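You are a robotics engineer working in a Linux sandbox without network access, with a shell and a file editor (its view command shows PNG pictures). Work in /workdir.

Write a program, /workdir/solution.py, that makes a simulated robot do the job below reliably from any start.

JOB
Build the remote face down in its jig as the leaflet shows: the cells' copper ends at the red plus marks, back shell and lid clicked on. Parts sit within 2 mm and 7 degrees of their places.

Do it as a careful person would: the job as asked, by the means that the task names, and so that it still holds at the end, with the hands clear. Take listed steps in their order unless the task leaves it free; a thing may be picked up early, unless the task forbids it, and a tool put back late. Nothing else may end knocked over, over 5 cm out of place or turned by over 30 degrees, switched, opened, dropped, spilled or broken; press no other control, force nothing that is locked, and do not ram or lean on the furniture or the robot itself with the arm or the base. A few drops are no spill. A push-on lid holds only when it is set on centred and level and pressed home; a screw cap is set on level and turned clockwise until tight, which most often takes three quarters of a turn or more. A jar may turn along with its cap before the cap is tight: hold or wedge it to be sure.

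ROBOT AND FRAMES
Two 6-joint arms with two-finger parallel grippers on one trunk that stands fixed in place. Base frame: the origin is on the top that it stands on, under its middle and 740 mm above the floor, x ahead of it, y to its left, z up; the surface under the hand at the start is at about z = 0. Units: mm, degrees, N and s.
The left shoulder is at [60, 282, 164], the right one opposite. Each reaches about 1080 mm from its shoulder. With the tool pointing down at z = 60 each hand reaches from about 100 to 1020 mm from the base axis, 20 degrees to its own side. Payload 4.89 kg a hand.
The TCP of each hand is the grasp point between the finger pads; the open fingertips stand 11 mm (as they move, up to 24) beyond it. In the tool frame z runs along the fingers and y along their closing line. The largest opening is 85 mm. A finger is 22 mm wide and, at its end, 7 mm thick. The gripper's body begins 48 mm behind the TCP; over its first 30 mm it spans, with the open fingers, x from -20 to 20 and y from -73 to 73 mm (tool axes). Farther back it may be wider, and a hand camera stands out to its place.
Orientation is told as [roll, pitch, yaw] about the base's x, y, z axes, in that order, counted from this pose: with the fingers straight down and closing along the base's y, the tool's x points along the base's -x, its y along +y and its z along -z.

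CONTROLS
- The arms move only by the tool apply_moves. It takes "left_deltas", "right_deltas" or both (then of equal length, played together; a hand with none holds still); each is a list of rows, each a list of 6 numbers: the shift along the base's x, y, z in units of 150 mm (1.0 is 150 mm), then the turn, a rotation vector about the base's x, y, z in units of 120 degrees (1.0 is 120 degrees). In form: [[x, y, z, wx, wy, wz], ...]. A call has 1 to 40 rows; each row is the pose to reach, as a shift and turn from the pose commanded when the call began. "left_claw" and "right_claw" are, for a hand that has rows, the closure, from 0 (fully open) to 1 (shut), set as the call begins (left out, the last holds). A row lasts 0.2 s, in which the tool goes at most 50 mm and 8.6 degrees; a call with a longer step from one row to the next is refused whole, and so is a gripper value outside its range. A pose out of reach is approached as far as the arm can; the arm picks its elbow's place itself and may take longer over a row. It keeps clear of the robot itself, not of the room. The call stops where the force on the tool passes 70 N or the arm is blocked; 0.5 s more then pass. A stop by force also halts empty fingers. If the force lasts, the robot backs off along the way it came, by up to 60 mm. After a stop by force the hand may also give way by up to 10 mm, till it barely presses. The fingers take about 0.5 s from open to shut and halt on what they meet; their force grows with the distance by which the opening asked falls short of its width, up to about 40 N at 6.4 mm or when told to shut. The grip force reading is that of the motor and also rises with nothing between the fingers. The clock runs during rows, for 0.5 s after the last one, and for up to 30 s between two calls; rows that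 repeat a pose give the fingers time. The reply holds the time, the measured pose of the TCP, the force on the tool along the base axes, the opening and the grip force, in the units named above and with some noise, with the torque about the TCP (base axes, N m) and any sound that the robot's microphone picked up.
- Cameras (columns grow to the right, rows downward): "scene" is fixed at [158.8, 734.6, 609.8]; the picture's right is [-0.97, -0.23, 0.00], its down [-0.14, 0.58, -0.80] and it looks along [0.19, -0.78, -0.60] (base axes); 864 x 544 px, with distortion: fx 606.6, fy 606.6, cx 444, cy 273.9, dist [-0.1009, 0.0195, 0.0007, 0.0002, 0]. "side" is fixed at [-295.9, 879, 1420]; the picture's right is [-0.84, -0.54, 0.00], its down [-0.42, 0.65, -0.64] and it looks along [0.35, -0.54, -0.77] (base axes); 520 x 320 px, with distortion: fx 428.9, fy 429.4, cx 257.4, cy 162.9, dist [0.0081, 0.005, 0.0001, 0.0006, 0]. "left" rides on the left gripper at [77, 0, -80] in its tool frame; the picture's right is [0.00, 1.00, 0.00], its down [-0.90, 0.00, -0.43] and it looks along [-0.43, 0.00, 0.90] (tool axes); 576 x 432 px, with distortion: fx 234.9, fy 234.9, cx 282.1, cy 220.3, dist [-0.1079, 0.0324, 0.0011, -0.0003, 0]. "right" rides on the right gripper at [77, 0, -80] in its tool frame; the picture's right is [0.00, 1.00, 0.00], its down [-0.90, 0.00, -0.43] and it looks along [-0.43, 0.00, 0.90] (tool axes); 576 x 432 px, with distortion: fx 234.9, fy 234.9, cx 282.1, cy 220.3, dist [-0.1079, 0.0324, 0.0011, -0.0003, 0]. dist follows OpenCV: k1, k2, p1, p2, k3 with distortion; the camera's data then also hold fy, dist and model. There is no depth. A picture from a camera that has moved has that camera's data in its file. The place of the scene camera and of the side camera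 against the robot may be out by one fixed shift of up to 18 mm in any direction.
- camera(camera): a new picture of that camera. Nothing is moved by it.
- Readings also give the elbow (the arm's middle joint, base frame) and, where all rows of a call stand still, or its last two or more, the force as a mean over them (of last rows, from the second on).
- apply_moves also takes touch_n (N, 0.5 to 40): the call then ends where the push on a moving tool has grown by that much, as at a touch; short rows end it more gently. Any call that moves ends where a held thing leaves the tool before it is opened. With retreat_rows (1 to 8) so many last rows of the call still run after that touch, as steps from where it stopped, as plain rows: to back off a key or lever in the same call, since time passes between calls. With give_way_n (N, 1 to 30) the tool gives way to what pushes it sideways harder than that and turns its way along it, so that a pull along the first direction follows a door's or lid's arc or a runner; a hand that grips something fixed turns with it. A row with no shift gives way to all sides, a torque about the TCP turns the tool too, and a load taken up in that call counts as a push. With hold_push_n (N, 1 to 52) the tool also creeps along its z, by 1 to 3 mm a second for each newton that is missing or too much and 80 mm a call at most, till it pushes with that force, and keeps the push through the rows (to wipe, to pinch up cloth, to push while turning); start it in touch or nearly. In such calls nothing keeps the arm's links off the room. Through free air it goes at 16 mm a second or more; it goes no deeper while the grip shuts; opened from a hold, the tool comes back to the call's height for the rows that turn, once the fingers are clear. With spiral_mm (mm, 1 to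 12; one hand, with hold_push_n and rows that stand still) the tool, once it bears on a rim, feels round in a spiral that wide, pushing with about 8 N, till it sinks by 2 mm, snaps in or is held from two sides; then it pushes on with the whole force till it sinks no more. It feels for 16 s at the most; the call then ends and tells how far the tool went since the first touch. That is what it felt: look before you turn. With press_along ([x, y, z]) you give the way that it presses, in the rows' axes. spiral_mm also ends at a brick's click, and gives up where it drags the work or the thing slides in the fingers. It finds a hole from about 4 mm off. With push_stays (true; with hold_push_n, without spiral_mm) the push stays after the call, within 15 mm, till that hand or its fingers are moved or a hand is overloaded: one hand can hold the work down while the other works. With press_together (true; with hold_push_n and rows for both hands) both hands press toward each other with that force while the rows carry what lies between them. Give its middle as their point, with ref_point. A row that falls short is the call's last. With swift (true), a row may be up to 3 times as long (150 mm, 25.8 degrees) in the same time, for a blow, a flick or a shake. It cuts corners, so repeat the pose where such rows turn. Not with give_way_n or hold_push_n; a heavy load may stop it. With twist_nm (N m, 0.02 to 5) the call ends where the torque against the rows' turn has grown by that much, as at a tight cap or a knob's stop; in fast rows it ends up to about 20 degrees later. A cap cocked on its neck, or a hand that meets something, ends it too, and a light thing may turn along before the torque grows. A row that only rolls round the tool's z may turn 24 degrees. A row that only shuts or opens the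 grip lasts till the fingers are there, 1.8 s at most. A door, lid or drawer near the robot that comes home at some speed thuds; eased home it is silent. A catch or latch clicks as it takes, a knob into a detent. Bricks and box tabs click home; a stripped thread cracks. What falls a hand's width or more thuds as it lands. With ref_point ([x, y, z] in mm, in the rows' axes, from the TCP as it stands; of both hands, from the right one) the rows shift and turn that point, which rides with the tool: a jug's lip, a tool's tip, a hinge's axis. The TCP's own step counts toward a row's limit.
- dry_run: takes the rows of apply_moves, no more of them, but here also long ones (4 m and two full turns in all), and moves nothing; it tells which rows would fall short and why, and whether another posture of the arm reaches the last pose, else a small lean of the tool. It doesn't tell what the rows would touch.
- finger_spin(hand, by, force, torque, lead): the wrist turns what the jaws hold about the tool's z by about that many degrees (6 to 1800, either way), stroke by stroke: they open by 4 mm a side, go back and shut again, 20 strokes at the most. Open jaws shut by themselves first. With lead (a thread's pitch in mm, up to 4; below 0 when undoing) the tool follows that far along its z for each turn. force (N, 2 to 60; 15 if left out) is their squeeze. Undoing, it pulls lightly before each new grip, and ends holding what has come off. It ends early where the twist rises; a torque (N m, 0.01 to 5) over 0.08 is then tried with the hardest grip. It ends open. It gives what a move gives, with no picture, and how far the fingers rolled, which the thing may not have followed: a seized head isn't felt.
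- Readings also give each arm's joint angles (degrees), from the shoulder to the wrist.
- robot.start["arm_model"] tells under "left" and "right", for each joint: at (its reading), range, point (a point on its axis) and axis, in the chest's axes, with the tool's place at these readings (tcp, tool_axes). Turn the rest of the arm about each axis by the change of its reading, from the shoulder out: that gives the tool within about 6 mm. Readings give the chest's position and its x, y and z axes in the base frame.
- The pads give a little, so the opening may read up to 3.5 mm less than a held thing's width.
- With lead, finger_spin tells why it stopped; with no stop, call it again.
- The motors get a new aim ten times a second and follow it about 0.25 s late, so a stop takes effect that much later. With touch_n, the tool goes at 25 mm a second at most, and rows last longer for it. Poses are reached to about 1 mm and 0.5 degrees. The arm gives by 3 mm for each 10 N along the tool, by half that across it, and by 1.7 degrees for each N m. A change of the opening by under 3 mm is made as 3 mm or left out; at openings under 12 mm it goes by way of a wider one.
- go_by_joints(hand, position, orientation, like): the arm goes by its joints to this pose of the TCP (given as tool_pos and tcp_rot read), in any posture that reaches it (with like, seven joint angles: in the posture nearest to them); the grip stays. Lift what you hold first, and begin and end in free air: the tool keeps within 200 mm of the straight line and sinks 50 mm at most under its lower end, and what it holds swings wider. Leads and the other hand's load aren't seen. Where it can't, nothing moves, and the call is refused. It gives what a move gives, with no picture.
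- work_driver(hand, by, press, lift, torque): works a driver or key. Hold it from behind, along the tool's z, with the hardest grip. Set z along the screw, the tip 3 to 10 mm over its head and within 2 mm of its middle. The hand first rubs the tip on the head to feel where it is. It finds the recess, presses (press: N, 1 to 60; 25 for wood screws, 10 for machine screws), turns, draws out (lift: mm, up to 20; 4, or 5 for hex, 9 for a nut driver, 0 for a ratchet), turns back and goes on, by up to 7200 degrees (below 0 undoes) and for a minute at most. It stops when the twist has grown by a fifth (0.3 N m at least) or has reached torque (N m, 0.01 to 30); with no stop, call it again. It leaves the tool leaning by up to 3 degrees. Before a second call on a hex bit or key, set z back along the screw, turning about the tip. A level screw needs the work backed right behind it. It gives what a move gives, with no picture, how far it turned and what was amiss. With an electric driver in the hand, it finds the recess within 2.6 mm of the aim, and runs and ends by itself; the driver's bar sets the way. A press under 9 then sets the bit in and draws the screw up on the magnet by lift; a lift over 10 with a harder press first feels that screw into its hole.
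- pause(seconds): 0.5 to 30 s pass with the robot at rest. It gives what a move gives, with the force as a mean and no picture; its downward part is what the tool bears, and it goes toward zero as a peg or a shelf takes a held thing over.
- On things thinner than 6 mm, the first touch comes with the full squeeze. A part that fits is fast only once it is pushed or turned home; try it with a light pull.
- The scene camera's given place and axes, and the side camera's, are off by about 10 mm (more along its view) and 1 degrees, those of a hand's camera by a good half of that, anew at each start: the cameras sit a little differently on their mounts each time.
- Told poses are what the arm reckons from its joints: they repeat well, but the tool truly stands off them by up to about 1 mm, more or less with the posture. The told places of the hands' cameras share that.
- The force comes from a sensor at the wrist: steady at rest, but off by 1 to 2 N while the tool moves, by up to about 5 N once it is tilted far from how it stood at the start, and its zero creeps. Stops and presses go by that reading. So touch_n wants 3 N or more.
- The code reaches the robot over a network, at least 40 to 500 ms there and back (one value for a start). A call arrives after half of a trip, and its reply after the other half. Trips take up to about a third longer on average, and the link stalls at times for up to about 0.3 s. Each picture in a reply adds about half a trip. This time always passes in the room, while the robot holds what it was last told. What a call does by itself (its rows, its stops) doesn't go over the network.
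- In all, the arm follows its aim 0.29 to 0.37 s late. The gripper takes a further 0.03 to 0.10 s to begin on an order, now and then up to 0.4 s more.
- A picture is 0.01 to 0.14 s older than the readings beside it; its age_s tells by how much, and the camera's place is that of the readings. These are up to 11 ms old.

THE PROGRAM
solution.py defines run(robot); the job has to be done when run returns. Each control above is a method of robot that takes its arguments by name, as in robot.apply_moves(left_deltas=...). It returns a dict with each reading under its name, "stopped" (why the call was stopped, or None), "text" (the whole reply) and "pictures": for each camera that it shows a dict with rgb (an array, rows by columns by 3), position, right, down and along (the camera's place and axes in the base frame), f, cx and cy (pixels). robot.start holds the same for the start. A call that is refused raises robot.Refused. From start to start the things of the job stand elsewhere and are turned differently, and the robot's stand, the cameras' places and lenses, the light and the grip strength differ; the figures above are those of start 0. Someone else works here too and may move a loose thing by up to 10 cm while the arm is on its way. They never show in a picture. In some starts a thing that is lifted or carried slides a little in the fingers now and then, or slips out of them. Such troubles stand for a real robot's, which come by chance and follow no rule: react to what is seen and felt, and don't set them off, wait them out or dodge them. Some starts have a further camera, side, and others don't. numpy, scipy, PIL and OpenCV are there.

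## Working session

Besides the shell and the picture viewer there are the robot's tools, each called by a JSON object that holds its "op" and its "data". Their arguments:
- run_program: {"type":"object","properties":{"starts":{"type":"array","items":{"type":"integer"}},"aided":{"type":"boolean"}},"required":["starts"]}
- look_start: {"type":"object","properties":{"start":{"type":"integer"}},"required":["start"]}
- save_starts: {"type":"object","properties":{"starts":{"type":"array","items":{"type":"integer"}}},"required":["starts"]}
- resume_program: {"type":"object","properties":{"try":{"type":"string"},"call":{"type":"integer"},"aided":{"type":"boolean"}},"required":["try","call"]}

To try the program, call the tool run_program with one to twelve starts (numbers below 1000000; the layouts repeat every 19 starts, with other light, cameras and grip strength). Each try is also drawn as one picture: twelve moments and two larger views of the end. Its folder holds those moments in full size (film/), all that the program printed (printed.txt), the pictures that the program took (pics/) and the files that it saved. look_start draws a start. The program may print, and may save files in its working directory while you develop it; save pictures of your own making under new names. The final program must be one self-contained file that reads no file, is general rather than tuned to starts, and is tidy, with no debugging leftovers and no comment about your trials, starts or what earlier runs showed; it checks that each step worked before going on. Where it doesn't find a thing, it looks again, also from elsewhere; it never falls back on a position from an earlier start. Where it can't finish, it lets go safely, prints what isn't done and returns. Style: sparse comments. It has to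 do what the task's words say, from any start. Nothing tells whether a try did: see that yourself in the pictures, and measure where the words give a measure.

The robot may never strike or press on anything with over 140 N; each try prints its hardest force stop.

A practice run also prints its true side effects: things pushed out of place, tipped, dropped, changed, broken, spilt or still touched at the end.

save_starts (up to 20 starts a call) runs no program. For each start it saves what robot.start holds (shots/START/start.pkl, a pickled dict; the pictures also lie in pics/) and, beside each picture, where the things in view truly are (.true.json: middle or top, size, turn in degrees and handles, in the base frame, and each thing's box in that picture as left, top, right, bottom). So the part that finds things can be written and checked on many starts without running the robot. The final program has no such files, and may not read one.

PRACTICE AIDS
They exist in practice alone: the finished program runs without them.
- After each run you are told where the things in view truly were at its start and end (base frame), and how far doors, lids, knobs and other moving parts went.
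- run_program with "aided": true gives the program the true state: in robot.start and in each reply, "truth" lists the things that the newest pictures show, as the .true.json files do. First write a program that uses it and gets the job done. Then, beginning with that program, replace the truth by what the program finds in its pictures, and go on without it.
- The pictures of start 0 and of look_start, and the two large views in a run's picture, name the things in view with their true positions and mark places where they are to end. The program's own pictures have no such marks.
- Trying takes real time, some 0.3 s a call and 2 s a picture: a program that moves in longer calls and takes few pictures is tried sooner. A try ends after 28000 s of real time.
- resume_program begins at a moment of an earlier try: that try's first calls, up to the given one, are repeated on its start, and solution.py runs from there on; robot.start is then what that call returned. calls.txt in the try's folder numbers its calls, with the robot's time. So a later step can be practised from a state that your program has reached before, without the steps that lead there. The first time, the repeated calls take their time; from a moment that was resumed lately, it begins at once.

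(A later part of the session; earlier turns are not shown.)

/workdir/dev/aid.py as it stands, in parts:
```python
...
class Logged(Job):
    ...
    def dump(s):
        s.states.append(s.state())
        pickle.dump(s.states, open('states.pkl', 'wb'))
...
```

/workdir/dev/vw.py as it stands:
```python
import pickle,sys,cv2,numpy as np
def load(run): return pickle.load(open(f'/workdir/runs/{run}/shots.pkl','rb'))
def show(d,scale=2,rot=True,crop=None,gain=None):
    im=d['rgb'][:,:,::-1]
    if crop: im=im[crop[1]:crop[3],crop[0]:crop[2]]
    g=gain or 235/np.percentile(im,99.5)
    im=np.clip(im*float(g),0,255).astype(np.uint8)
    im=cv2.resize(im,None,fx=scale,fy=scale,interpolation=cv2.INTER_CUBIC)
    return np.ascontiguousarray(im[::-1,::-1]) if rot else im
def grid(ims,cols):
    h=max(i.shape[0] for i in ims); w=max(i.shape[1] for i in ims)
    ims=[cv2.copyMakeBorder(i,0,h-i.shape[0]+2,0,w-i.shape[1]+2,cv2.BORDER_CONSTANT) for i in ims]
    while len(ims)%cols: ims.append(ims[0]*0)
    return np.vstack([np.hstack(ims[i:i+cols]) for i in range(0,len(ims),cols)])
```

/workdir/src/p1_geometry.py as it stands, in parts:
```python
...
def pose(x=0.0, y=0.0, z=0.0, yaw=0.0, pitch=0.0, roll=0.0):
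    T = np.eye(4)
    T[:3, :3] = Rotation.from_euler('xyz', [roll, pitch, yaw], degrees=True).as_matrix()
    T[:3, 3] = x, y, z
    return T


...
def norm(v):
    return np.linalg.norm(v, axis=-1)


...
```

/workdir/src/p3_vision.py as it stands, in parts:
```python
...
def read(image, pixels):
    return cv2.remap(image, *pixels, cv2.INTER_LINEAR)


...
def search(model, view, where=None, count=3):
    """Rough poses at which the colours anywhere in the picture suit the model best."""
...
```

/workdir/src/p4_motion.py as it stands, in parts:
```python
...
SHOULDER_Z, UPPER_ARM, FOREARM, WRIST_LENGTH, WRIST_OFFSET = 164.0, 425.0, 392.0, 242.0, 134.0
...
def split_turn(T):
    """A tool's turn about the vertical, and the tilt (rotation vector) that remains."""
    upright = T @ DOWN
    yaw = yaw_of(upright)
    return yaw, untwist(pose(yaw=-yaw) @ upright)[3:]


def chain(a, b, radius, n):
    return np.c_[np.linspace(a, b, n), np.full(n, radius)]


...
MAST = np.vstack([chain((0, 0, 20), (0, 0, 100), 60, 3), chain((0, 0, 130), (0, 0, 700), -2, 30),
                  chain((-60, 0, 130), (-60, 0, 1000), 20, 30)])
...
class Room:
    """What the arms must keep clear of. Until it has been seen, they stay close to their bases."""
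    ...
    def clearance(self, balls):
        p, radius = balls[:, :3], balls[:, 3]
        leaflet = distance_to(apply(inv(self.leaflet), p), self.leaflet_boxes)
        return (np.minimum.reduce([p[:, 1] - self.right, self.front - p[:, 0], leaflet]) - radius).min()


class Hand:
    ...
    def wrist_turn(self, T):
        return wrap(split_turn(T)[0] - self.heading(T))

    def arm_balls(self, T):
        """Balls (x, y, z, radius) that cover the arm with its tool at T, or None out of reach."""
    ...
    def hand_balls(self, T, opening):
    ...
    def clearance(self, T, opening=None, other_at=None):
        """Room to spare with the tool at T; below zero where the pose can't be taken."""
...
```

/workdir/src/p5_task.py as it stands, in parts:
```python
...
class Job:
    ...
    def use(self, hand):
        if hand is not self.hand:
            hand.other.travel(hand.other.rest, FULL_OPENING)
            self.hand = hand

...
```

```bash
cd /workdir && cat > dev/t31.py <<'E'
import pickle, re, collections, numpy as np
D = pickle.load(open('runs/018_start0/dry.pkl','rb'))
out = D['out']
print(len(out))
c = collections.Counter(re.sub(r'[-\d.]+','N',o[4])[:260] for o in out)
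for k,v in c.most_common(25): print(v,k)
for o in out[:8]: print(o[0],o[1],o[3],o[4][:400])
E
python dev/t31.py; cat dev/dv.py; cat dev/mock.py
```

```text
1045
429 every row is in reach
58 left hand would fall short: row N (row N: the arm would meet the robot's body; short by N mm and N degrees; no clear posture reaches the last pose from here; it does with the tool turned by [N, N, N] degrees about the base axes)
48 right hand would fall short: row N (row N: the arm would meet the robot's body; short by N mm and N degrees; no clear posture reaches the last pose from here; it does with the tool turned by [N, N, N] degrees about the base axes)
32 left hand would fall short: row N, N, N, N, N (row N: joint N at its end (N is at the shoulder); short by N mm and N degrees; no clear posture reaches the last pose from here; it does with the tool turned by [N, N, N] degrees about the base axes)
29 right hand would fall short: row N (row N: the arm would meet the robot's body; short by N mm and N degrees; no clear posture reaches the last pose from here)
25 right hand would fall short: row N, N, N, N, N (row N: joint N at its end (N is at the shoulder); short by N mm and N degrees; no clear posture reaches the last pose from here; it does with the tool turned by [N, N, N] degrees about the base axes)
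25 right hand would fall short: row N, N, N, N, N (row N: the arm would meet the robot's body; short by N mm and N degrees; no clear posture reaches the last pose from here)
24 left hand would fall short: row N (row N: the arm would meet the robot's body; short by N mm and N degrees; no clear posture reaches the last pose from here)
22 left hand would fall short: row N, N, N, N, N (row N: joint N at its end (N is at the shoulder); short by N mm and N degrees; no clear posture reaches the last pose from here)
21 right hand would fall short: row N, N (row N: the arm would meet the robot's body; short by N mm and N degrees; no clear posture reaches the last pose from here)
19 left hand would fall short: row N, N (row N: the arm would meet the robot's body; short by N mm and N degrees; no clear posture reaches the last pose from here)
18 right hand would fall short: row N, N, N, N, N (row N: joint N at its end (N is at the shoulder); short by N mm and N degrees; no clear posture reaches the last pose from here)
18 right hand would fall short: row N, N (row N: the arm would meet the robot's body; short by N mm and N degrees; no clear posture reaches the last pose from here; it does with the tool turned by [N, N, N] degrees about the base axes)
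18 left hand would fall short: row N, N (row N: the arm would meet the robot's body; short by N mm and N degrees; no clear posture reaches the last pose from here; it does with the tool turned by [N, N, N] degrees about the base axes)
17 left hand would fall short: row N, N, N, N, N, N (row N: joint N at its end (N is at the shoulder); short by N mm and N degrees; no clear posture reaches the last pose from here)
14 left hand would fall short: row N, N, N, N, N (row N: the arm would meet the robot's body; short by N mm and N degrees; no clear posture reaches the last pose from here)
12 right hand would fall short: row N, N, N, N, N, N (row N: joint N at its end (N is at the shoulder); short by N mm and N degrees; no clear posture reaches the last pose from here)
11 right hand would fall short: row N (row N: the arm would meet the other arm; short by N mm and N degrees; no clear posture reaches the last pose from here; it does with the tool turned by [N, N, N] degrees about the base axes)
10 right hand would fall short: row N, N (row N: joint N at its end (N is at the shoulder); short by N mm and N degrees; another posture of the arm reaches the last pose)
10 left hand would fall short: row N (row N: the arm would meet the other arm; short by N mm and N degrees; no clear posture reaches the last pose from here; it does with the tool turned by [N, N, N] degrees about the base axes)
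10 left hand would fall short: row N (row N: joint N at its end (N is at the shoulder); short by N mm and N degrees; another posture of the arm reaches the last pose)
7 left hand would fall short: row N, N (row N: the arm would meet the other arm; short by N mm and N degrees; no clear posture reaches the last pose from here; it does with the tool turned by [N, N, N] degrees about the base axes)
7 left hand would fall short: row N, N (row N: the arm would meet the other arm; short by N mm and N degrees; no clear posture reaches the last pose from here)
6 right hand would fall short: row N (row N: joint N at its end (N is at the shoulder); short by N mm and N degrees; another posture of the arm reaches the last pose)
6 right hand would fall short: row N, N, N (row N: the arm would meet the robot's body; short by N mm and N degrees; no clear posture reaches the last pose from here; it does with the tool turned by [N, N, N] degrees about the base axes)
right False 7 right hand would fall short: row 7 (row 7: the arm would meet the robot's body; short by 31.0 mm and 0.0 degrees; no clear posture reaches the last pose from here; it does with the tool turned by [20.0, 21.0, 8.0] degrees about the base axes)
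right False 8 right hand would fall short: row 7, 8 (row 7: the arm would meet the robot's body; short by 14.0 mm and 0.0 degrees; no clear posture reaches the last pose from here)
right True 8 right hand would fall short: row 8 (row 8: the arm would meet the robot's body; short by 8.0 mm and 0.0 degrees; no clear posture reaches the last pose from here; it does with the tool turned by [-15.0, 2.0, 3.0] degrees about the base axes)
right False 8 right hand would fall short: row 7, 8 (row 7: the arm would meet the robot's body; short by 6.0 mm and 0.0 degrees; no clear posture reaches the last pose from here)
right False 8 right hand would fall short: row 4, 5, 6, 7, 8 (row 4: joint 3 at its end (1 is at the shoulder); short by 13.0 mm and 3.0 degrees; no clear posture reaches the last pose from here)
right False 9 right hand would fall short: row 5, 6, 7 (row 5: joint 3 at its end (1 is at the shoulder); short by 21.0 mm and 10.0 degrees; another posture of the arm reaches the last pose)
right False 9 every row is in reach
right False 8 right hand would fall short: row 4, 5, 6, 7, 8 (row 4: joint 3 at its end (1 is at the shoulder); short by 60.0 mm and 5.0 degrees; no clear posture reaches the last pose from here; it does with the tool turned by [26.0, 8.0, -13.0] degrees about the base axes)
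"""offline helpers on top of src"""
import sys,pickle,os
sys.path.insert(0,'/workdir/dev')
for f in ('p1_geometry','p2_models','p3_vision','p4_motion'):
    exec(compile(open(f'/workdir/src/{f}.py').read(),f,'exec'))
from vw import grid
np.set_printoptions(precision=2,suppress=True,linewidth=170)
class FakeHand:
    def __init__(s,name,mount=None): s.name=name; s.mount=NOMINAL_MOUNT.copy() if mount is None else mount
def oldview(s,hands):
    h=hands[s['cam']]; r=s['read']; ro,pi,ya=r[s['cam']+'_tcp_rot']
    h.tool=pose(*r[s['cam']+'_tool_pos'],ya,pi,ro)@DOWN; h.opening=r[s['cam']+'_gripper_width']
    v=View(s,h); v.tag=s['tag']; return v
def overlay(v,items,half=None,size=420,label='',centre=None,edges=True):
    m,T=items[0]; c=v.project(apply(T,m.middle if centre is None else centre))
    if half is None: half=int(np.abs(v.project(apply(T,m.corners))-c).max()*1.15+8)
    k=size/(2*half); M=np.array([[k,0,size/2-k*c[0]],[0,k,size*.4-k*c[1]]])
    im=cv2.warpAffine(v.rgb[:,:,::-1],M,(size,int(size*.8)),flags=cv2.INTER_CUBIC)
    im=np.clip(im*235/max(np.percentile(im,99.5),40),0,255).astype(np.uint8).copy()
    for m,T in items if edges else ():
        if not len(m.edges): continue
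        f=v.find_edges(m,T,1.5)
        for q,w in zip(v.project(apply(T,f[0])),f[3]):
            x,y=np.round(q*k+M[:,2]).astype(int); cv2.circle(im,(x,y),1,(0,255,255) if w>.3 else (255,0,255),-1)
    im=np.ascontiguousarray(im[::-1,::-1]); cv2.putText(im,label,(3,14),0,0.45,(255,255,255),2);cv2.putText(im,label,(3,14),0,0.45,(0,0,0),1)
    return im
def desc(T):
    e=Rotation.from_matrix(T[:3,:3]).as_euler('xyz',degrees=True); return f'{T[0,3]:.2f} {T[1,3]:.2f} {T[2,3]:.2f} r{e[0]:.1f} p{e[1]:.1f} y{e[2]:.1f}'
def loadrun(run):
    D=pickle.load(open(f'/workdir/runs/{run}/shots.pkl','rb')); H={n:FakeHand(n,m) for n,m in D['mounts'].items()}; V=[]
    for s in D['shots']:
        h=H[s['name']]; h.tool=s['tool']; h.opening=s['opening']; v=View(s['picture'],h); v.tag=s['tag']; v.s=s; v.step=s['step']; V.append(v)
    room=Room([np.array([60,420.]),np.array([60,-420.])]); K={}
    if 'state' in D:
        r=D['state']['room']; room.left,room.right,room.front=r[:3]; room.leaflet=np.array(r[3]); room.leaflet_boxes=LEAFLET.boxes
    else:
        for s in D['shots'][::-1]:
            for t in s.get('truth',[]): K[t['name']]=t
        j=K['front shell']['centre']; room.right,room.front,room.leaflet=j[1]-610,j[0]+472,pose(*K['leaflet']['centre'][:2],0,K['leaflet']['yaw'])
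        room.left=j[1]+600; room.leaflet_boxes=LEAFLET.boxes
    for h in H.values(): h.room=room
    return V,D
TRUE={'display':DISPLAY,'orange power button':BUTTON,'key mat':MAT,'red window':WINDOW,'circuit board':BOARD,'back shell':BACK,'contact plate':PLATE,'small black cell':CELL,'battery lid':LID}
def truth(v,name): return [t for t in v.s.get('truth',[]) if name in t['name']]

MODELS=[DISPLAY,BUTTON,MAT,WINDOW,BOARD,BACK,PLATE,CELL,CELL,LID]; NAME={m:n for n,m in TRUE.items()}
"""kinematic mock: exercises the task logic with injected failures (no real vision)"""
import pickle,sys,json,traceback,time
for f in ('p1_geometry','p2_models','p3_vision','p4_motion','p5_task'): exec(compile(open(f'/workdir/src/{f}.py').read(),f,'exec'))
seed=int(sys.argv[1]); P=float(sys.argv[2]); rng=np.random.default_rng(seed)
class R:
    class Refused(Exception): pass
    def __init__(s):
        s.start=pickle.load(open('/workdir/shots/0/start.pkl','rb')); s.r={k:v for k,v in s.start.items() if k!='pictures'}; s.n=0
    def dry_run(s,**a): return dict(s.r,text='every row is in reach',stopped=None)
    def camera(s,camera): return dict(s.r,pictures=s.start['pictures'],stopped=None)
    def apply_moves(s,**a):
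        s.n+=1; out={}
        for h in (job.left,job.right):
            rows=a.get(h.name+'_deltas')
            if rows is None: continue
            assert 1<=len(rows)<=40
            rows=np.array(rows); T0=h.tool; prev=np.zeros(6)
            for r in rows:
                assert norm(r[:3]-prev[:3])*150<=50.01, 'shift'
                assert turn_between(twist(np.r_[0,0,0,r[3:]*120]),twist(np.r_[0,0,0,prev[3:]*120]))<=8.6,'turn'
                prev=r
            T=twist(np.r_[0,0,0,prev[3:]*120])@T0; T[:3,3]=T0[:3,3]+prev[:3]*150
            stopped=None
            if 'touch_n' in a and h.opening<1:
                T[2,3]+=2+.4*a['touch_n']+(3 if rng.random()<P else 0); stopped='as much as was asked'
                if a['touch_n']>20 and rng.random()>3*P: out['heard']='snap'
            elif 'touch_n' in a and h.load and rng.random()<3*P: T[2,3]+=6; stopped='as much as was asked'
            if 'hold_push_n' in a and rng.random()<.5 and h.load: T[2,3]-=6
            e=Rotation.from_matrix((T@DOWN)[:3,:3]).as_euler('xyz',degrees=True)
            s.r[h.name+'_tool_pos']=T[:3,3].tolist(); s.r[h.name+'_tcp_rot']=e.tolist()
            if h.name+'_claw' in a:
                w=85.2*(1-a[h.name+'_claw'])
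                if h.grip and w<h.grip.width and sys._getframe(4).f_code.co_name=='close_on' and rng.random()>P: w=h.grip.width
                s.r[h.name+'_gripper_width']=w
            if rng.random()<P/8:
                stopped='force'
                if rng.random()<.5 and h.load: s.r[h.name+'_gripper_width']=0.0
        return dict(s.r,stopped=stopped,**out)
job=Job(R())
S=pickle.load(open(f'/workdir/runs/{sys.argv[3]}/states.pkl','rb'))[0]
TR={STEPS[k]:np.array(T) for k,T in S['places'].items()}
CUR=[None]
def note(*w):
    if w[0] in('==','TROUBLE','GAVE UP'): print(*w,end=' | ')
def recognise(model,views,doubts,guesses=()):
    st=STEPS[len(job.placed)]; return (1.7 if rng.random()>P else .2),TR[st],views[0]
def settle_on(m,T,*a): return 1.7,T
def fit_edges(m,T,*a,**k): return T,.8
def track(m,h,v): return h,.8
def cramped(*a): return rng.random()<.3
def survey():
    for h in (job.left,job.right):
        h.mount=np.array(S['mounts'][h.name]); job.jig[h]=np.array(S['jig'][h.name]); T=h.rest if h is job.right else tool_at(380,250,340)
        job.link.robot.r[h.name+'_tool_pos']=T[:3,3].tolist(); job.link.robot.r[h.name+'_tcp_rot']=Rotation.from_matrix((T@DOWN)[:3,:3]).as_euler('xyz',degrees=True).tolist()
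    job.link.readings.update(job.link.robot.r); job.hand=job.left
    job.room.left,job.room.right,job.room.front=S['room'][:3]; job.room.leaflet=np.array(S['room'][3]); job.room.leaflet_boxes=LEAFLET.boxes
    job.places=dict(TR)
job.survey=survey
t=time.time(); job.run(); print('calls',job.link.robot.n,round(time.time()-t),'s')
```

```bash
cd /workdir && cat > dev/t31.py <<'E'
import pickle, re, collections
exec(open('dev/dv.py').read())
D = pickle.load(open('runs/018_start0/dry.pkl','rb'))
class L:
    readings=D['joints']
    def base(s,n): return np.array(s.readings['arm_model'][n]['point'][0][:2])
link=L(); room=Room([link.base('left'),link.base('right')]); room.left,room.right,room.front=2000,-2000,2000; room.leaflet=pose(5000)
H={n:Hand(link,room,n) for n in ('left','right')}; H['left'].other,H['right'].other=H['right'],H['left']
print(link.base('left'), link.readings['arm_model']['left'])
rows=[]
for name,own,T,n,t in D['out']:
    h=H[name]
    ok='every row' in t
    m=re.search(r'row ([\d, ]+) \(row (\d+): ([^;]+); short by ([\d.]+) mm',t)
    kind='ok' if ok else ('REF' if not m else m.group(3)[:28])
    first_=int(m.group(2)) if m else 0
    d=T[:2,3]-WRIST_LENGTH*T[:2,2]-h.base
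    rows.append((name,own,T,n,kind,first_,float(m.group(4)) if m else 0,norm(d),h.clearance(T,20,h.other.rest),h.wrist_turn(T), t))
pickle.dump(rows,open('tmp/dryrows.pkl','wb'))
print(collections.Counter((r[1],r[4]) for r in rows))
import matplotlib; matplotlib.use('Agg')
E
python dev/t31.py 2>&1 | tail -8
```

```text
[ 60. 420.] {'at': [0.05, 9.05, 0.0, 88.43, 97.44, 89.97, 0.07], 'range': [[-170.0, 170.0], [-95.0, 112.0], [0.0, 0.0], [2.0, 164.0], [-66.0, 273.0], [-170.0, 170.0], [-175.0, 175.0]], 'point': [[60.0, 420.0, 0.0], [59.9, 282.0, 0.0], [59.9, 282.0, 0.0], [126.9, 412.9, 419.7], [515.5, 412.6, 368.7], [515.4, 285.6, 368.7], [615.3, 285.4, 268.6]], 'axis': [[0.0, 0.0, -1.0], [0.0009, 1.0, 0.0], [0.0, 0.0, 0.0], [0.0009, 1.0, 0.0], [-0.0009, -1.0, 0.0], [1.0, -0.0009, -0.0007], [0.0007, 0.0006, 1.0]], 'slides': [False, False, False, False, False, False, False], 'tcp': [615.2, 285.4, 126.6], 'tool_axes': [[-1.0, -0.0003, 0.0007], [-0.0003, 1.0, -0.0006], [-0.0007, -0.0006, -1.0]]}
Counter({(False, 'ok'): 258, (False, 'the arm would meet the robot'): 198, (True, 'ok'): 171, (False, 'joint 3 at its end (1 is at '): 169, (True, 'the arm would meet the robot'): 152, (False, 'the arm would meet the other'): 61, (True, 'joint 6 at its end (1 is at '): 22, (False, 'the arm is stretched'): 7, (False, 'joint 6 at its end (1 is at '): 6, (False, 'joint 3, 6 at its end (1 is '): 1})
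Traceback (most recent call last):
  File "/workdir/dev/t31.py", line 21, in <module>
    import matplotlib; matplotlib.use('Agg')
    ^^^^^^^^^^^^^^^^^
ModuleNotFoundError: No module named 'matplotlib'
```

```bash
cd /workdir && sed -i '$d' dev/t31.py && sed -i '/^print(link.base/d' dev/t31.py && cat >> dev/t31.py <<'E'
# own-base: by wrist distance
own=[r for r in rows if r[1]]
for lo in range(190,330,10):
    s=[r for r in own if lo<=r[7]<lo+10]
    print(lo,len(s),collections.Counter(r[4][:22] for r in s))
print('other base')
oth=[r for r in rows if not r[1]]
for lo,hi in ((-1e9,-1e8),(-1e8,-30),(-30,-15),(-15,0),(0,10),(10,20),(20,30),(30,45),(45,60),(60,1e9)):
    s=[r for r in oth if lo<=max(r[8],-1e9)<hi]
    print(lo,len(s),collections.Counter(r[4][:28]+('' if r[5] in (0,r[3]) else '*') for r in s))
E
python dev/t31.py 2>&1 | tail -28
```

```text
Counter({(False, 'ok'): 258, (False, 'the arm would meet the robot'): 198, (True, 'ok'): 171, (False, 'joint 3 at its end (1 is at '): 169, (True, 'the arm would meet the robot'): 152, (False, 'the arm would meet the other'): 61, (True, 'joint 6 at its end (1 is at '): 22, (False, 'the arm is stretched'): 7, (False, 'joint 6 at its end (1 is at '): 6, (False, 'joint 3, 6 at its end (1 is '): 1})
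190 38 Counter({'the arm would meet the': 38})
200 29 Counter({'the arm would meet the': 29})
210 24 Counter({'the arm would meet the': 24})
220 22 Counter({'the arm would meet the': 17, 'ok': 5})
230 28 Counter({'the arm would meet the': 15, 'ok': 12, 'joint 6 at its end (1 ': 1})
240 20 Counter({'ok': 10, 'the arm would meet the': 9, 'joint 6 at its end (1 ': 1})
250 19 Counter({'ok': 9, 'the arm would meet the': 8, 'joint 6 at its end (1 ': 2})
260 22 Counter({'ok': 18, 'joint 6 at its end (1 ': 3, 'the arm would meet the': 1})
270 23 Counter({'ok': 17, 'joint 6 at its end (1 ': 3, 'the arm would meet the': 3})
280 22 Counter({'ok': 18, 'joint 6 at its end (1 ': 3, 'the arm would meet the': 1})
290 17 Counter({'ok': 16, 'joint 6 at its end (1 ': 1})
300 17 Counter({'ok': 13, 'joint 6 at its end (1 ': 3, 'the arm would meet the': 1})
310 11 Counter({'ok': 10, 'the arm would meet the': 1})
320 11 Counter({'ok': 10, 'the arm would meet the': 1})
other base
-1000000000.0 170 Counter({'joint 3 at its end (1 is at *': 128, 'the arm would meet the robot*': 20, 'the arm is stretched*': 7, 'ok': 6, 'the arm would meet the robot': 4, 'joint 6 at its end (1 is at *': 3, 'joint 3, 6 at its end (1 is *': 1, 'joint 6 at its end (1 is at ': 1})
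-100000000.0 49 Counter({'the arm would meet the robot*': 37, 'the arm would meet the other*': 12})
-30 38 Counter({'the arm would meet the robot*': 18, 'the arm would meet the other*': 10, 'joint 3 at its end (1 is at *': 7, 'the arm would meet the robot': 2, 'the arm would meet the other': 1})
-15 64 Counter({'the arm would meet the robot': 21, 'the arm would meet the other': 13, 'the arm would meet the robot*': 10, 'ok': 8, 'the arm would meet the other*': 7, 'joint 3 at its end (1 is at *': 4, 'joint 6 at its end (1 is at *': 1})
0 46 Counter({'the arm would meet the robot': 14, 'ok': 13, 'the arm would meet the robot*': 6, 'joint 3 at its end (1 is at *': 6, 'the arm would meet the other*': 4, 'the arm would meet the other': 3})
10 60 Counter({'ok': 26, 'the arm would meet the robot': 13, 'the arm would meet the robot*': 10, 'the arm would meet the other': 7, 'joint 3 at its end (1 is at *': 3, 'the arm would meet the other*': 1})
20 61 Counter({'ok': 36, 'the arm would meet the robot': 15, 'the arm would meet the robot*': 4, 'the arm would meet the other': 3, 'joint 3 at its end (1 is at *': 3})
30 57 Counter({'ok': 36, 'the arm would meet the robot': 16, 'joint 3 at its end (1 is at *': 3, 'the arm would meet the robot*': 2})
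45 68 Counter({'ok': 55, 'joint 3 at its end (1 is at *': 7, 'the arm would meet the robot': 6})
60 87 Counter({'ok': 78, 'joint 3 at its end (1 is at *': 8, 'joint 6 at its end (1 is at *': 1})
```

```bash
cd /workdir && cat > dev/t32.py <<'E'
exec(open('dev/t31.py').read().split('# own-base')[0])
names=['base']*4+['shoulder']*4+['upper']*8+['elbow']*3+['fore']*8+['w1']*4+['w2']*3+['w3']*5+['cam']*2+['fing']*8
for r in rows:
    name,own,T,n,kind,f,short,d,c,wt,t=r
    h=H[name]
    if own or c<12 or 'meet' not in kind: continue
    b=np.vstack([h.arm_balls(T),h.hand_balls(T,85)])
    def near(body):
        bt=norm(b[:,None,:3]-body[:,:3])-b[:,None,3]-body[:,3]; i,j=np.unravel_index(bt.argmin(),bt.shape); return f'{bt.min():5.0f} {names[i]}{i} {b[i,:3].round()} {j}'
    y,tl=split_turn(T)
    print(name[0],kind[-6:],n-f,f'short {short:3.0f} wt {wt:4.0f} lean {tl[1]:3.0f}',T[:2,3].round(),'| mast',near(MAST),'| other',near(h.other.arm_balls(h.other.rest)))
E
python dev/t32.py 2>&1 | sed 's/  */ /g' | head -90
```

```text
Counter({(False, 'ok'): 258, (False, 'the arm would meet the robot'): 198, (True, 'ok'): 171, (False, 'joint 3 at its end (1 is at '): 169, (True, 'the arm would meet the robot'): 152, (False, 'the arm would meet the other'): 61, (True, 'joint 6 at its end (1 is at '): 22, (False, 'the arm is stretched'): 7, (False, 'joint 6 at its end (1 is at '): 6, (False, 'joint 3, 6 at its end (1 is '): 1})
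r robot 0 short 31 wt -29 lean -15 [156. 300.] | mast 58 elbow18 [ -10. -126. 497.] 45 | other 16 fing43 [109. 332. 72.] 1
r robot 1 short 14 wt 39 lean -45 [175. 429.] | mast 28 elbow18 [ 62. -56. 428.] 18 | other -9 fing43 [127. 389. 67.] 1
r robot 0 short 30 wt 90 lean -35 [170. 472.] | mast 30 elbow18 [ 85. -13. 354.] 14 | other 15 fing41 [148. 431. 41.] 0
r robot 0 short 24 wt 48 lean -26 [172. 397.] | mast 37 elbow18 [ 42. -83. 461.] 20 | other 8 fing42 [129. 369. 74.] 1
r robot 0 short 30 wt -32 lean 26 [145. 310.] | mast 16 elbow18 [ 47. -54. 425.] 18 | other 1 fing43 [125. 366. 80.] 1
r robot 0 short 27 wt -44 lean 26 [107. 278.] | mast 39 elbow18 [ 30. -90. 469.] 20 | other 9 fing43 [ 98. 336. 81.] 1
r other 0 short 6 wt 48 lean 15 [125. 269.] | mast 43 elbow18 [ -22. -114. 483.] 45 | other 23 w336 [100. 305. 220.] 3
r robot 0 short 21 wt 120 lean -35 [140. 321.] | mast 41 elbow18 [ 67. -71. 447.] 19 | other 19 fing45 [135. 368. 55.] 1
r robot 1 short 8 wt -34 lean 26 [138. 314.] | mast 13 elbow18 [ 45. -52. 422.] 18 | other -7 fing43 [119. 370. 73.] 1
r robot 0 short 21 wt -10 lean -35 [203. 417.] | mast 16 elbow18 [ 14. -71. 443.] 19 | other -1 fing43 [143. 423. 82.] 1
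r robot 0 short 32 wt 150 lean 15 [156. 327.] | mast 47 elbow18 [ -9. -114. 486.] 45 | other -6 fing47 [110. 361. 81.] 1
r robot 0 short 34 wt -46 lean -35 [175. 317.] | mast 37 elbow18 [ -27. -109. 477.] 45 | other 11 fing43 [127. 353. 70.] 1
r robot 0 short 22 wt 119 lean -45 [120. 291.] | mast 55 elbow18 [ 75. -81. 460.] 20 | other 28 fing47 [145. 347. 81.] 1
r robot 0 short 28 wt 141 lean 26 [181. 334.] | mast 39 elbow18 [ -12. -106. 477.] 45 | other 6 fing47 [134. 369. 72.] 1
r robot 1 short 19 wt 129 lean -45 [115. 312.] | mast 34 elbow18 [ 75. -49. 418.] 18 | other -2 fing47 [128. 373. 78.] 1
r robot 0 short 6 wt 112 lean -35 [169. 390.] | mast 38 elbow18 [ 88. -34. 393.] 16 | other 38 fing45 [171. 436. 42.] 0
r other 0 short 12 wt 76 lean -0 [131. 309.] | mast 48 elbow18 [ -4. -114. 487.] 45 | other 28 w337 [131. 309. 182.] 3
r robot 0 short 13 wt -38 lean -0 [136. 286.] | mast 60 elbow18 [ -4. -126. 498.] 45 | other 15 fing43 [103. 332. 89.] 1
r robot 0 short 13 wt 38 lean -26 [204. 458.] | mast 16 elbow18 [ 53. -48. 416.] 18 | other 11 fing43 [154. 427. 87.] 1
r robot 1 short 10 wt 100 lean -26 [105. 313.] | mast 55 elbow18 [ 30. -107. 485.] 21 | other 9 fing47 [133. 364. 88.] 1
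r robot 0 short 31 wt -59 lean 15 [134. 327.] | mast 31 elbow18 [ 27. -82. 459.] 20 | other -3 fing43 [133. 385. 80.] 1
r robot 0 short 14 wt 85 lean -26 [103. 291.] | mast 73 elbow18 [ 26. -126. 503.] 22 | other 35 fing45 [124. 333. 40.] 0
r robot 0 short 21 wt -60 lean 26 [141. 323.] | mast 34 elbow18 [ 52. -73. 450.] 19 | other 15 fing43 [151. 381. 74.] 1
r robot 0 short 8 wt 64 lean -15 [177. 382.] | mast 28 elbow18 [ 41. -74. 450.] 19 | other 33 fing43 [142. 337. 82.] 1
r robot 1 short 19 wt -28 lean -35 [124. 307.] | mast 48 w130 [ 22. 115. 194.] 2 | other 11 fing43 [ 67. 326. 78.] 1
r robot 1 short 9 wt 24 lean -0 [155. 345.] | mast 26 elbow18 [ 11. -81. 455.] 20 | other 7 fing43 [ 99. 339. 72.] 1
r robot 0 short 33 wt 85 lean -45 [169. 447.] | mast 46 elbow18 [ 95. -35. 394.] 16 | other 10 fing41 [142. 409. 45.] 0
r robot 1 short 12 wt 146 lean -26 [131. 307.] | mast 15 elbow18 [ 41. -57. 429.] 18 | other -7 fing47 [112. 363. 73.] 1
r robot 0 short 26 wt 13 lean -35 [193. 411.] | mast 25 elbow18 [ 32. -74. 450.] 19 | other -6 fing43 [135. 397. 79.] 1
r other 0 short 10 wt 84 lean -0 [171. 362.] | mast 15 elbow18 [ 19. -68. 441.] 19 | other 22 w338 [171. 362. 117.] 2
r robot 0 short 32 wt 39 lean -45 [172. 395.] | mast 40 elbow18 [ 58. -76. 453.] 19 | other 4 fing41 [126. 386. 51.] 1
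r robot 0 short 27 wt -17 lean -15 [178. 350.] | mast 41 elbow18 [ 6. -98. 473.] 44 | other -3 fing43 [126. 374. 77.] 1
r robot 0 short 21 wt 52 lean -26 [145. 343.] | mast 60 elbow18 [ 30. -112. 490.] 21 | other 36 fing41 [104. 321. 49.] 0
r robot 0 short 4 wt 116 lean -35 [174. 374.] | mast 41 elbow18 [ 89. -39. 402.] 17 | other 40 fing45 [173. 421. 47.] 0
l robot 0 short 8 wt -30 lean -45 [ 180. -341.] | mast 52 elbow18 [ 52. 94. 474.] 20 | other 35 fing45 [ 133. -340. 43.] 0
l robot 0 short 8 wt -122 lean -35 [ 170. -358.] | mast 39 elbow18 [ 86. 41. 404.] 17 | other 33 fing41 [ 163. -404. 49.] 0
l robot 0 short 15 wt 24 lean -0 [ 174. -343.] | mast 29 elbow18 [ 18. 83. 459.] 20 | other -2 fing47 [ 132. -381. 84.] 1
l robot 0 short 32 wt -90 lean -35 [ 95. -296.] | mast 70 elbow18 [ 38. 120. 499.] 22 | other 24 fing41 [ 113. -339. 46.] 0
l robot 0 short 4 wt -148 lean -15 [ 165. -301.] | mast 34 elbow18 [ 35. 82. 460.] 20 | other 20 fing43 [ 139. -353. 85.] 1
l robot 1 short 14 wt -72 lean -45 [ 153. -493.] | mast 28 elbow18 [ 81. 23. 374.] 15 | other -9 fing47 [ 134. -434. 84.] 1
l other 0 short 14 wt 84 lean -35 [ 127. -272.] | mast 55 elbow18 [-62. 133. 488.] 45 | other 14 w334 [ -24. -269. 266.] 10
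l robot 0 short 32 wt 44 lean -45 [ 186. -330.] | mast 18 elbow18 [-27. 90. 457.] 44 | other 10 fing47 [ 132. -361. 68.] 1
l robot 0 short 14 wt -38 lean -26 [ 201. -463.] | mast 14 elbow18 [ 52. 46. 414.] 17 | other 9 fing47 [ 151. -432. 90.] 1
l robot 0 short 4 wt 68 lean 15 [ 117. -274.] | mast 69 elbow18 [ 14. 127. 502.] 45 | other 27 fing47 [ 125. -331. 92.] 1
l other 0 short 31 wt -73 lean -0 [ 100. -301.] | mast 52 elbow18 [-18. 122. 492.] 45 | other 16 fing43 [ 129. -349. 90.] 1
l robot 0 short 23 wt 33 lean -35 [ 162. -318.] | mast 48 elbow18 [-25. 122. 489.] 45 | other 6 fing47 [ 107. -344. 85.] 1
l robot 0 short 21 wt -136 lean -26 [ 155. -331.] | mast 22 elbow18 [ 57. 53. 424.] 18 | other 10 fing43 [ 148. -390. 89.] 1
l robot 1 short 28 wt 31 lean -35 [ 111. -301.] | mast 36 w130 [ 8. -110. 183.] 2 | other 15 fing45 [ 77. -332. 34.] 0
l robot 0 short 8 wt 93 lean 26 [ 192. -462.] | mast 25 elbow18 [ 80. 16. 361.] 15 | other 28 cam39 [ 166. -476. 156.] 4
l robot 0 short 15 wt -25 lean -26 [ 202. -406.] | mast 29 elbow18 [ 42. 74. 450.] 19 | other 9 fing47 [ 147. -387. 75.] 1
l other 0 short 23 wt -152 lean 26 [ 178. -352.] | mast 39 elbow18 [ -8. 104. 477.] 45 | other -6 fing43 [ 126. -379. 83.] 1
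l robot 0 short 12 wt -44 lean -45 [ 167. -339.] | mast 58 elbow18 [ 62. 96. 476.] 21 | other 38 fing45 [ 122. -328. 44.] 0
l robot 0 short 4 wt -24 lean -26 [ 180. -334.] | mast 60 elbow18 [ 28. 113. 491.] 21 | other 38 fing47 [ 124. -317. 75.] 1
l robot 0 short 27 wt 31 lean -35 [ 165. -307.] | mast 50 elbow18 [-21. 122. 491.] 45 | other 18 fing47 [ 110. -331. 76.] 1
l robot 0 short 32 wt 64 lean -35 [ 147. -298.] | mast 46 elbow18 [-49. 123. 484.] 45 | other 6 fing47 [ 109. -345. 77.] 1
l robot 0 short 32 wt -23 lean -26 [ 154. -337.] | mast 60 elbow18 [ 16. 115. 492.] 45 | other 23 fing45 [ 107. -336. 41.] 0
l robot 0 short 18 wt -43 lean -35 [ 205. -493.] | mast 19 elbow18 [ 70. 28. 383.] 16 | other 21 fing47 [ 159. -454. 69.] 1
l robot 0 short 13 wt -16 lean -35 [ 149. -312.] | mast 68 elbow18 [ 13. 126. 501.] 45 | other 39 fing45 [ 103. -317. 47.] 0
l other 0 short 8 wt 120 lean -35 [ 141. -211.] | mast 44 elbow18 [-44. 121. 483.] 45 | other 16 w334 [ 23. -304. 254.] 9
l robot 1 short 10 wt -66 lean -45 [ 170. -455.] | mast 38 elbow18 [ 83. 42. 407.] 17 | other 2 fing47 [ 144. -399. 76.] 1
l robot 0 short 27 wt 76 lean -35 [ 138. -270.] | mast 55 elbow18 [-56. 133. 490.] 45 | other 25 fing47 [ 110. -323. 75.] 1
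l robot 0 short 30 wt -42 lean -15 [ 165. -375.] | mast 35 elbow18 [ 26. 87. 464.] 20 | other 11 fing47 [ 117. -345. 85.] 1
l robot 1 short 8 wt -123 lean -0 [ 106. -282.] | mast 65 elbow18 [-17. 136. 504.] 45 | other 7 fing43 [ 88. -336. 96.] 1
l robot 0 short 19 wt -96 lean -26 [ 122. -314.] | mast 53 elbow18 [ 40. 101. 480.] 21 | other 22 fing41 [ 135. -359. 35.] 0
l robot 0 short 17 wt 63 lean -45 [ 176. -310.] | mast 29 elbow18 [-46. 106. 468.] 44 | other 14 fing47 [ 133. -355. 82.] 1
l robot 0 short 10 wt 71 lean -26 [ 156. -272.] | mast 57 elbow18 [-36. 133. 497.] 45 | other 35 fing47 [ 132. -326. 76.] 1
l robot 1 short 10 wt -63 lean -35 [ 171. -450.] | mast 26 elbow18 [ 69. 44. 410.] 17 | other -1 fing45 [ 134. -423. 33.] 0
l robot 1 short 12 wt -25 lean -35 [ 154. -355.] | mast 49 elbow18 [ 25. 102. 480.] 21 | other 8 fing45 [ 107. -354. 42.] 0
```

View /workdir/start0/pics/000_side.png

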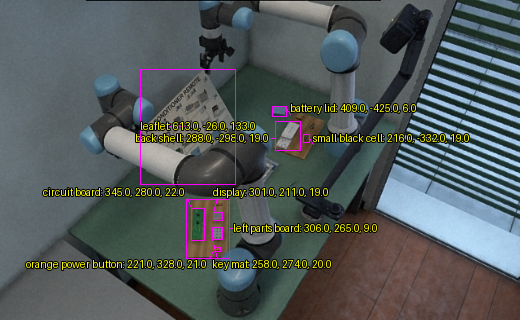

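```bash
cd /workdir && cat > dev/t33.py <<'E'
exec(open('dev/t31.py').read().split('# own-base')[0])
names=['base']*4+['shoulder']*4+['upper']*8+['elbow']*3+['fore']*8+['w1']*4+['w2']*3+['w3']*5+['cam']*2+['fing']*8
names=np.array(names)
import inspect
src=open('src/p4_motion.py').read().replace('< 242','< 0')
ns={}; exec(open('src/p1_geometry.py').read(),ns); exec(open('src/p2_models.py').read(),ns); exec(src,ns)
H2={n:ns['Hand'](link,room,n) for n in ('left','right')}; H2['left'].other,H2['right'].other=H2['right'],H2['left']
F=[];Y=[];K=[]
for r in rows:
    name,own,T,n,kind,f,short,d,c,wt,t=r
    h=H2[name]; a=h.arm_balls(T)
    if a is None or not (kind=='ok' or 'meet' in kind): continue
    b=np.vstack([a,h.hand_balls(T,85)]); o=h.other.arm_balls(h.other.rest)
    def near(sel,body):
        bb=b[np.isin(names,sel)]; return (norm(bb[:,None,:3]-body[:,:3])-bb[:,None,3]-body[:,3]).min()
    ownbase=chain(np.r_[h.base,0],np.r_[h.base,100],62,8); obase=chain(np.r_[h.other.base,0],np.r_[h.other.base,100],62,8)
    hand=['cam','fing','w3']
    F.append([near(['elbow','upper'],MAST),near(['fore','w1','w2'],MAST),near(hand,MAST),near(['fing'],obase),near(['cam'],obase),near(['w3','w2'],obase),near(['fing'],o[2:]),near(['cam'],o[2:]),near(['w3','w2','w1'],o[2:]),near(['fore','elbow','upper'],o[2:]),
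       near(['fing'],ownbase),near(['cam'],np.vstack([ownbase,a[2:16]])),near(['w3','w2','w1'],np.vstack([ownbase,a[2:8]])),near(['fing'],a[2:16]),d]); Y.append(kind=='ok'); K.append(r)
F=np.array(F);Y=np.array(Y); L='mast-elbow mast-fore mast-hand ob-fing ob-cam ob-w3 o-fing o-cam o-w o-arm own-fing own-cam own-w own-fing2 d'.split()
for l,col in zip(L,F.T): print(l, np.sort(col[Y])[:7].round())
th=np.array([np.sort(col[Y])[0] for col in F.T])-.01
pred=(F>th).all(1); print('optimistic thresholds: false ok',(pred&~Y).sum(),'of',(~Y).sum())
# coordinate search for least errors
for it in range(4):
    for k in range(len(th)):
        c=np.arange(th[k]-30,th[k]+40,1.0); e=[]
        for v in c:
            t=th.copy(); t[k]=v; p=(F>t).all(1); e.append((p!=Y).sum())
        e=np.array(e); th[k]=np.median(c[e==e.min()])
pred=(F>th).all(1); print(dict(zip(L,th.round())),'false ok',(pred&~Y).sum(),'false no',(~pred&Y).sum())
for i in np.where(pred!=Y)[0]:
    r=K[i]; k=(F[i]-th).argmin(); print(r[0][0],r[1],r[4][-5:],r[3]-r[5],r[6],L[k],(F[i]-th)[k].round(),'wt',round(r[9]),'lean',split_turn(r[2])[1][1].round(),r[2][:3,3].round())
E
python dev/t33.py 2>&1 | sed 's/  */ /g' | head -70
```

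```text
Counter({(False, 'ok'): 258, (False, 'the arm would meet the robot'): 198, (True, 'ok'): 171, (False, 'joint 3 at its end (1 is at '): 169, (True, 'the arm would meet the robot'): 152, (False, 'the arm would meet the other'): 61, (True, 'joint 6 at its end (1 is at '): 22, (False, 'the arm is stretched'): 7, (False, 'joint 6 at its end (1 is at '): 6, (False, 'joint 3, 6 at its end (1 is '): 1})
mast-elbow [-8. -8. -6. -4. -3. -1. -1.]
mast-fore [ 9. 9. 22. 28. 29. 30. 43.]
mast-hand [65. 74. 74. 81. 82. 84. 85.]
ob-fing [14. 16. 26. 26. 27. 29. 32.]
ob-cam [ 7. 9. 11. 12. 12. 15. 21.]
ob-w3 [34. 46. 47. 48. 48. 48. 49.]
o-fing [18. 24. 33. 33. 35. 39. 40.]
o-cam [ 7. 9. 10. 11. 13. 16. 18.]
o-w [11. 12. 17. 21. 24. 25. 26.]
o-arm [158. 165. 167. 178. 179. 180. 184.]
own-fing [40. 42. 42. 43. 44. 45. 48.]
own-cam [ 4. 4. 19. 20. 21. 23. 26.]
own-w [28. 33. 37. 37. 37. 38. 38.]
own-fing2 [30. 33. 33. 35. 37. 38. 39.]
d [221. 225. 227. 228. 233. 233. 234.]
optimistic thresholds: false ok 44 of 352
{'mast-elbow': np.float64(-2.0), 'mast-fore': np.float64(-8.0), 'mast-hand': np.float64(37.0), 'ob-fing': np.float64(27.0), 'ob-cam': np.float64(-20.0), 'ob-w3': np.float64(45.0), 'o-fing': np.float64(4.0), 'o-cam': np.float64(8.0), 'o-w': np.float64(10.0), 'o-arm': np.float64(131.0), 'own-fing': np.float64(39.0), 'own-cam': np.float64(3.0), 'own-w': np.float64(28.0), 'own-fing2': np.float64(1.0), 'd': np.float64(220.0)} false ok 15 false no 9
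r False robot 0 6.0 ob-w3 10.0 wt 112 lean -35.0 [169. 390. 44.]
r True robot 0 4.0 own-cam 5.0 wt 8 lean 15.0 [ 251. -384. 53.]
r False ok 8 0 mast-elbow -3.0 wt -87 lean -15.0 [255. 385. 40.]
r False robot 0 14.0 ob-fing 7.0 wt 85 lean -26.0 [103. 291. 43.]
r False ok 7 0 mast-elbow -4.0 wt -139 lean -26.0 [224. 303. 41.]
r False ok 8 0 mast-elbow -2.0 wt 83 lean -0.0 [222. 425. 59.]
r False robot 0 21.0 ob-w3 2.0 wt 52 lean -26.0 [145. 343. 52.]
r False robot 0 4.0 ob-fing 11.0 wt 116 lean -35.0 [174. 374. 49.]
l False robot 0 8.0 ob-fing 7.0 wt -30 lean -45.0 [ 180. -341. 46.]
l False ok 8 0 mast-elbow -6.0 wt 116 lean -15.0 [ 230. -369. 58.]
l False robot 0 8.0 ob-fing 3.0 wt -122 lean -35.0 [ 170. -358. 51.]
l False ok 9 0 ob-fing -13.0 wt -117 lean -0.0 [ 162. -333. 55.]
l False robot 0 8.0 ob-fing 8.0 wt 93 lean 26.0 [ 192. -462. 40.]
l False robot 0 12.0 ob-fing 9.0 wt -44 lean -45.0 [ 167. -339. 46.]
l False robot 0 4.0 ob-fing 11.0 wt -24 lean -26.0 [ 180. -334. 42.]
l False robot 0 9.0 mast-elbow 4.0 wt 160 lean 26.0 [ 236. -540. 50.]
l False ok 8 0 ob-fing -11.0 wt 9 lean -35.0 [ 219. -399. 54.]
l False ok 8 0 ob-fing -1.0 wt -21 lean -35.0 [ 199. -366. 53.]
l True robot 5 109.0 own-w 6.0 wt -161 lean -45.0 [229. 530. 50.]
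l False robot 0 13.0 ob-fing 10.0 wt -16 lean -35.0 [ 149. -312. 50.]
l False other 0 8.0 o-w 6.0 wt 120 lean -35.0 [ 141. -211. 40.]
l False ok 9 0 mast-elbow -7.0 wt -10 lean -35.0 [ 212. -511. 54.]
l False ok 7 0 ob-fing -0.0 wt 32 lean -15.0 [ 203. -335. 56.]
l False robot 0 10.0 ob-fing 8.0 wt 71 lean -26.0 [ 156. -272. 42.]
```

```bash
cd /workdir && cat dev/lg.sh; for s in 19 20 22 23 24 25 26 29; do echo "--- $s"; grep -n -B2 -A3 "left the tool" runs/017_start$s/log.txt | grep -v "TROUBLE" | grep -E "STOP|true trouble|grip|held " | cut -c1-150 | head -20; done
```

```text
#!/bin/bash
# lg.sh RUN FROM TO [exclude]
awk -v a=$2 -v b=$3 '{n=substr($1,2)+0; if (n>=a && n<=b) print}' /workdir/runs/$1/log.txt | grep -vE "\] (${4:-xxxx}) " | cut -c1-${5:-130}
--- 19
--- 20
--- 22
--- 23
55-[91] held [ 0.63 -0.01  0.29  0.07  0.46 -0.29] 0.47 28.00
57:[92] STOP stopped in row 2 (right hand): the held thing left the tool; the commanded pose is now the measured one
59-[93]   true trouble [278.0, -54.0, 12.0] -90.00 0
96-[143] grip [-0.27 -0.13 -0.2   0.3  -0.1   0.13] 4.50 30.4 [-0.8  0.4  0.5]
97:[144] STOP stopped in row 7 (right hand): the held thing left the tool; the commanded pose is now the measured one
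99-[145]   true trouble [400.0, 254.0, 11.0] 163.00 90
--- 24
--- 25
77-[117] grip [ 0.61  0.25 -0.62  0.3  -0.   -0.31] 38.10 20.4 [ 0.  -0.4  0.5]
78-[119] held [-0.62  0.05  0.77 -0.16  0.3  -0.02] 0.76 38.10
79:[120] STOP stopped in row 16 (right hand): the held thing left the tool; the commanded pose is now the measured one
81-[121]   true trouble [232.0, -14.0, 14.0] -90.00 0
101-[148] grip [ 0.15  0.13  0.12 -0.1  -0.5   0.02] 4.50 34.6 [-0.1  0.3  0.4]
102-[150] held [-0.31  0.08 -0.01 -0.03 -0.22  0.01] 0.68 4.50
103:[151] STOP stopped in row 7 (right hand): the held thing left the tool; the commanded pose is now the measured one
105-[152]   true trouble [388.0, 48.0, 2.0] 170.00 90
240-[335] grip [ 0.09 -0.3  -0.1  -0.2  -0.2  -0.28] 50.40 37.1 [-0.2 -0.5  0.2]
241-[337] held [ 0.12 -0.29 -0.16  0.16 -0.18  0.13] 0.68 50.40
242:[338] STOP stopped in row 10 (right hand): the held thing left the tool; the commanded pose is now the measured one
244-[339]   true trouble [370.0, -358.0, 8.0] 110.00 7
252-[350] grip [-0.24  0.65  0.19 -0.08  0.07  0.1 ] 50.40 37.4 [-1.4  0.3  0. ]
253-[352] held [-0.27  0.63  0.37  0.11 -0.    0.45] 0.77 50.40
254:[353] STOP stopped in row 15 (right hand): the held thing left the tool; the commanded pose is now the measured one
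256-[354]   true trouble [291.0, -157.0, 11.0] -166.00 12
--- 26
214-[296] grip [-0.46  0.26 -0.42 -0.   -0.1  -0.06] 9.90 27.3 [-0.3 -0.7  0.3]
215-[298] held [-0.27 -0.    0.12  0.01  0.06  0.48] 0.70 9.90
216:[299] STOP stopped in row 12 (left hand): the held thing left the tool; the commanded pose is now the measured one
218-[300]   true trouble [263.0, -161.0, 5.0] -17.00 93
227-[311] grip [ 0.48  0.27 -1.87 -0.2  -0.3  -0.19] 9.60 29.6 [-0.8 -3.8  0.7]
228:[312] STOP stopped in row 3 (left hand): the held thing left the tool; the commanded pose is now the measured one
230-[313]   true trouble [264.0, -161.0, 5.0] -17.00 101
239:[325] STOP stopped in row 2 (right hand): the held thing left the tool; the commanded pose is now the measured one
240-[325] grip [-0.86  1.44 -6.45 -0.2  -0.1   0.09] 3.80 0.0 [-0.1 -0.2  2.1]
242-[326]   true trouble [264.0, -162.0, 5.0] -16.00 101
253-[338]   true trouble [265.0, -162.0, 5.0] -16.00 104
254:[340] STOP stopped in row 4 (right hand): the held thing left the tool; the commanded pose is now the measured one
307-[380]   true trouble [266.0, -162.0, 5.0] -16.00 109
309:[382] STOP stopped in row 4 (right hand): the held thing left the tool; the commanded pose is now the measured one
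324:[392] STOP stopped in row 2 (right hand): the held thing left the tool; the commanded pose is now the measured one
326-[392] grip [ 0.32 -1.35 -6.    0.5  -0.   -0.04] 3.80 0.1 [ 0.4 -0.7  3.3]
347-[407]   true trouble [267.0, -161.0, 5.0] -14.00 117
349:[408] STOP stopped in row 3 (left hand): the held thing left the tool; the commanded pose is now the measured one
--- 29
91-[150] grip [ 0.21 -0.06 -0.13 -0.4   0.2  -0.35] 4.30 40.6 [0.  0.4 0.7]
92:[151] STOP stopped in row 7 (left hand): the held thing left the tool; the commanded pose is now the measured one
94-[152]   true trouble [183.0, -29.0, 2.0] -15.00 90
```

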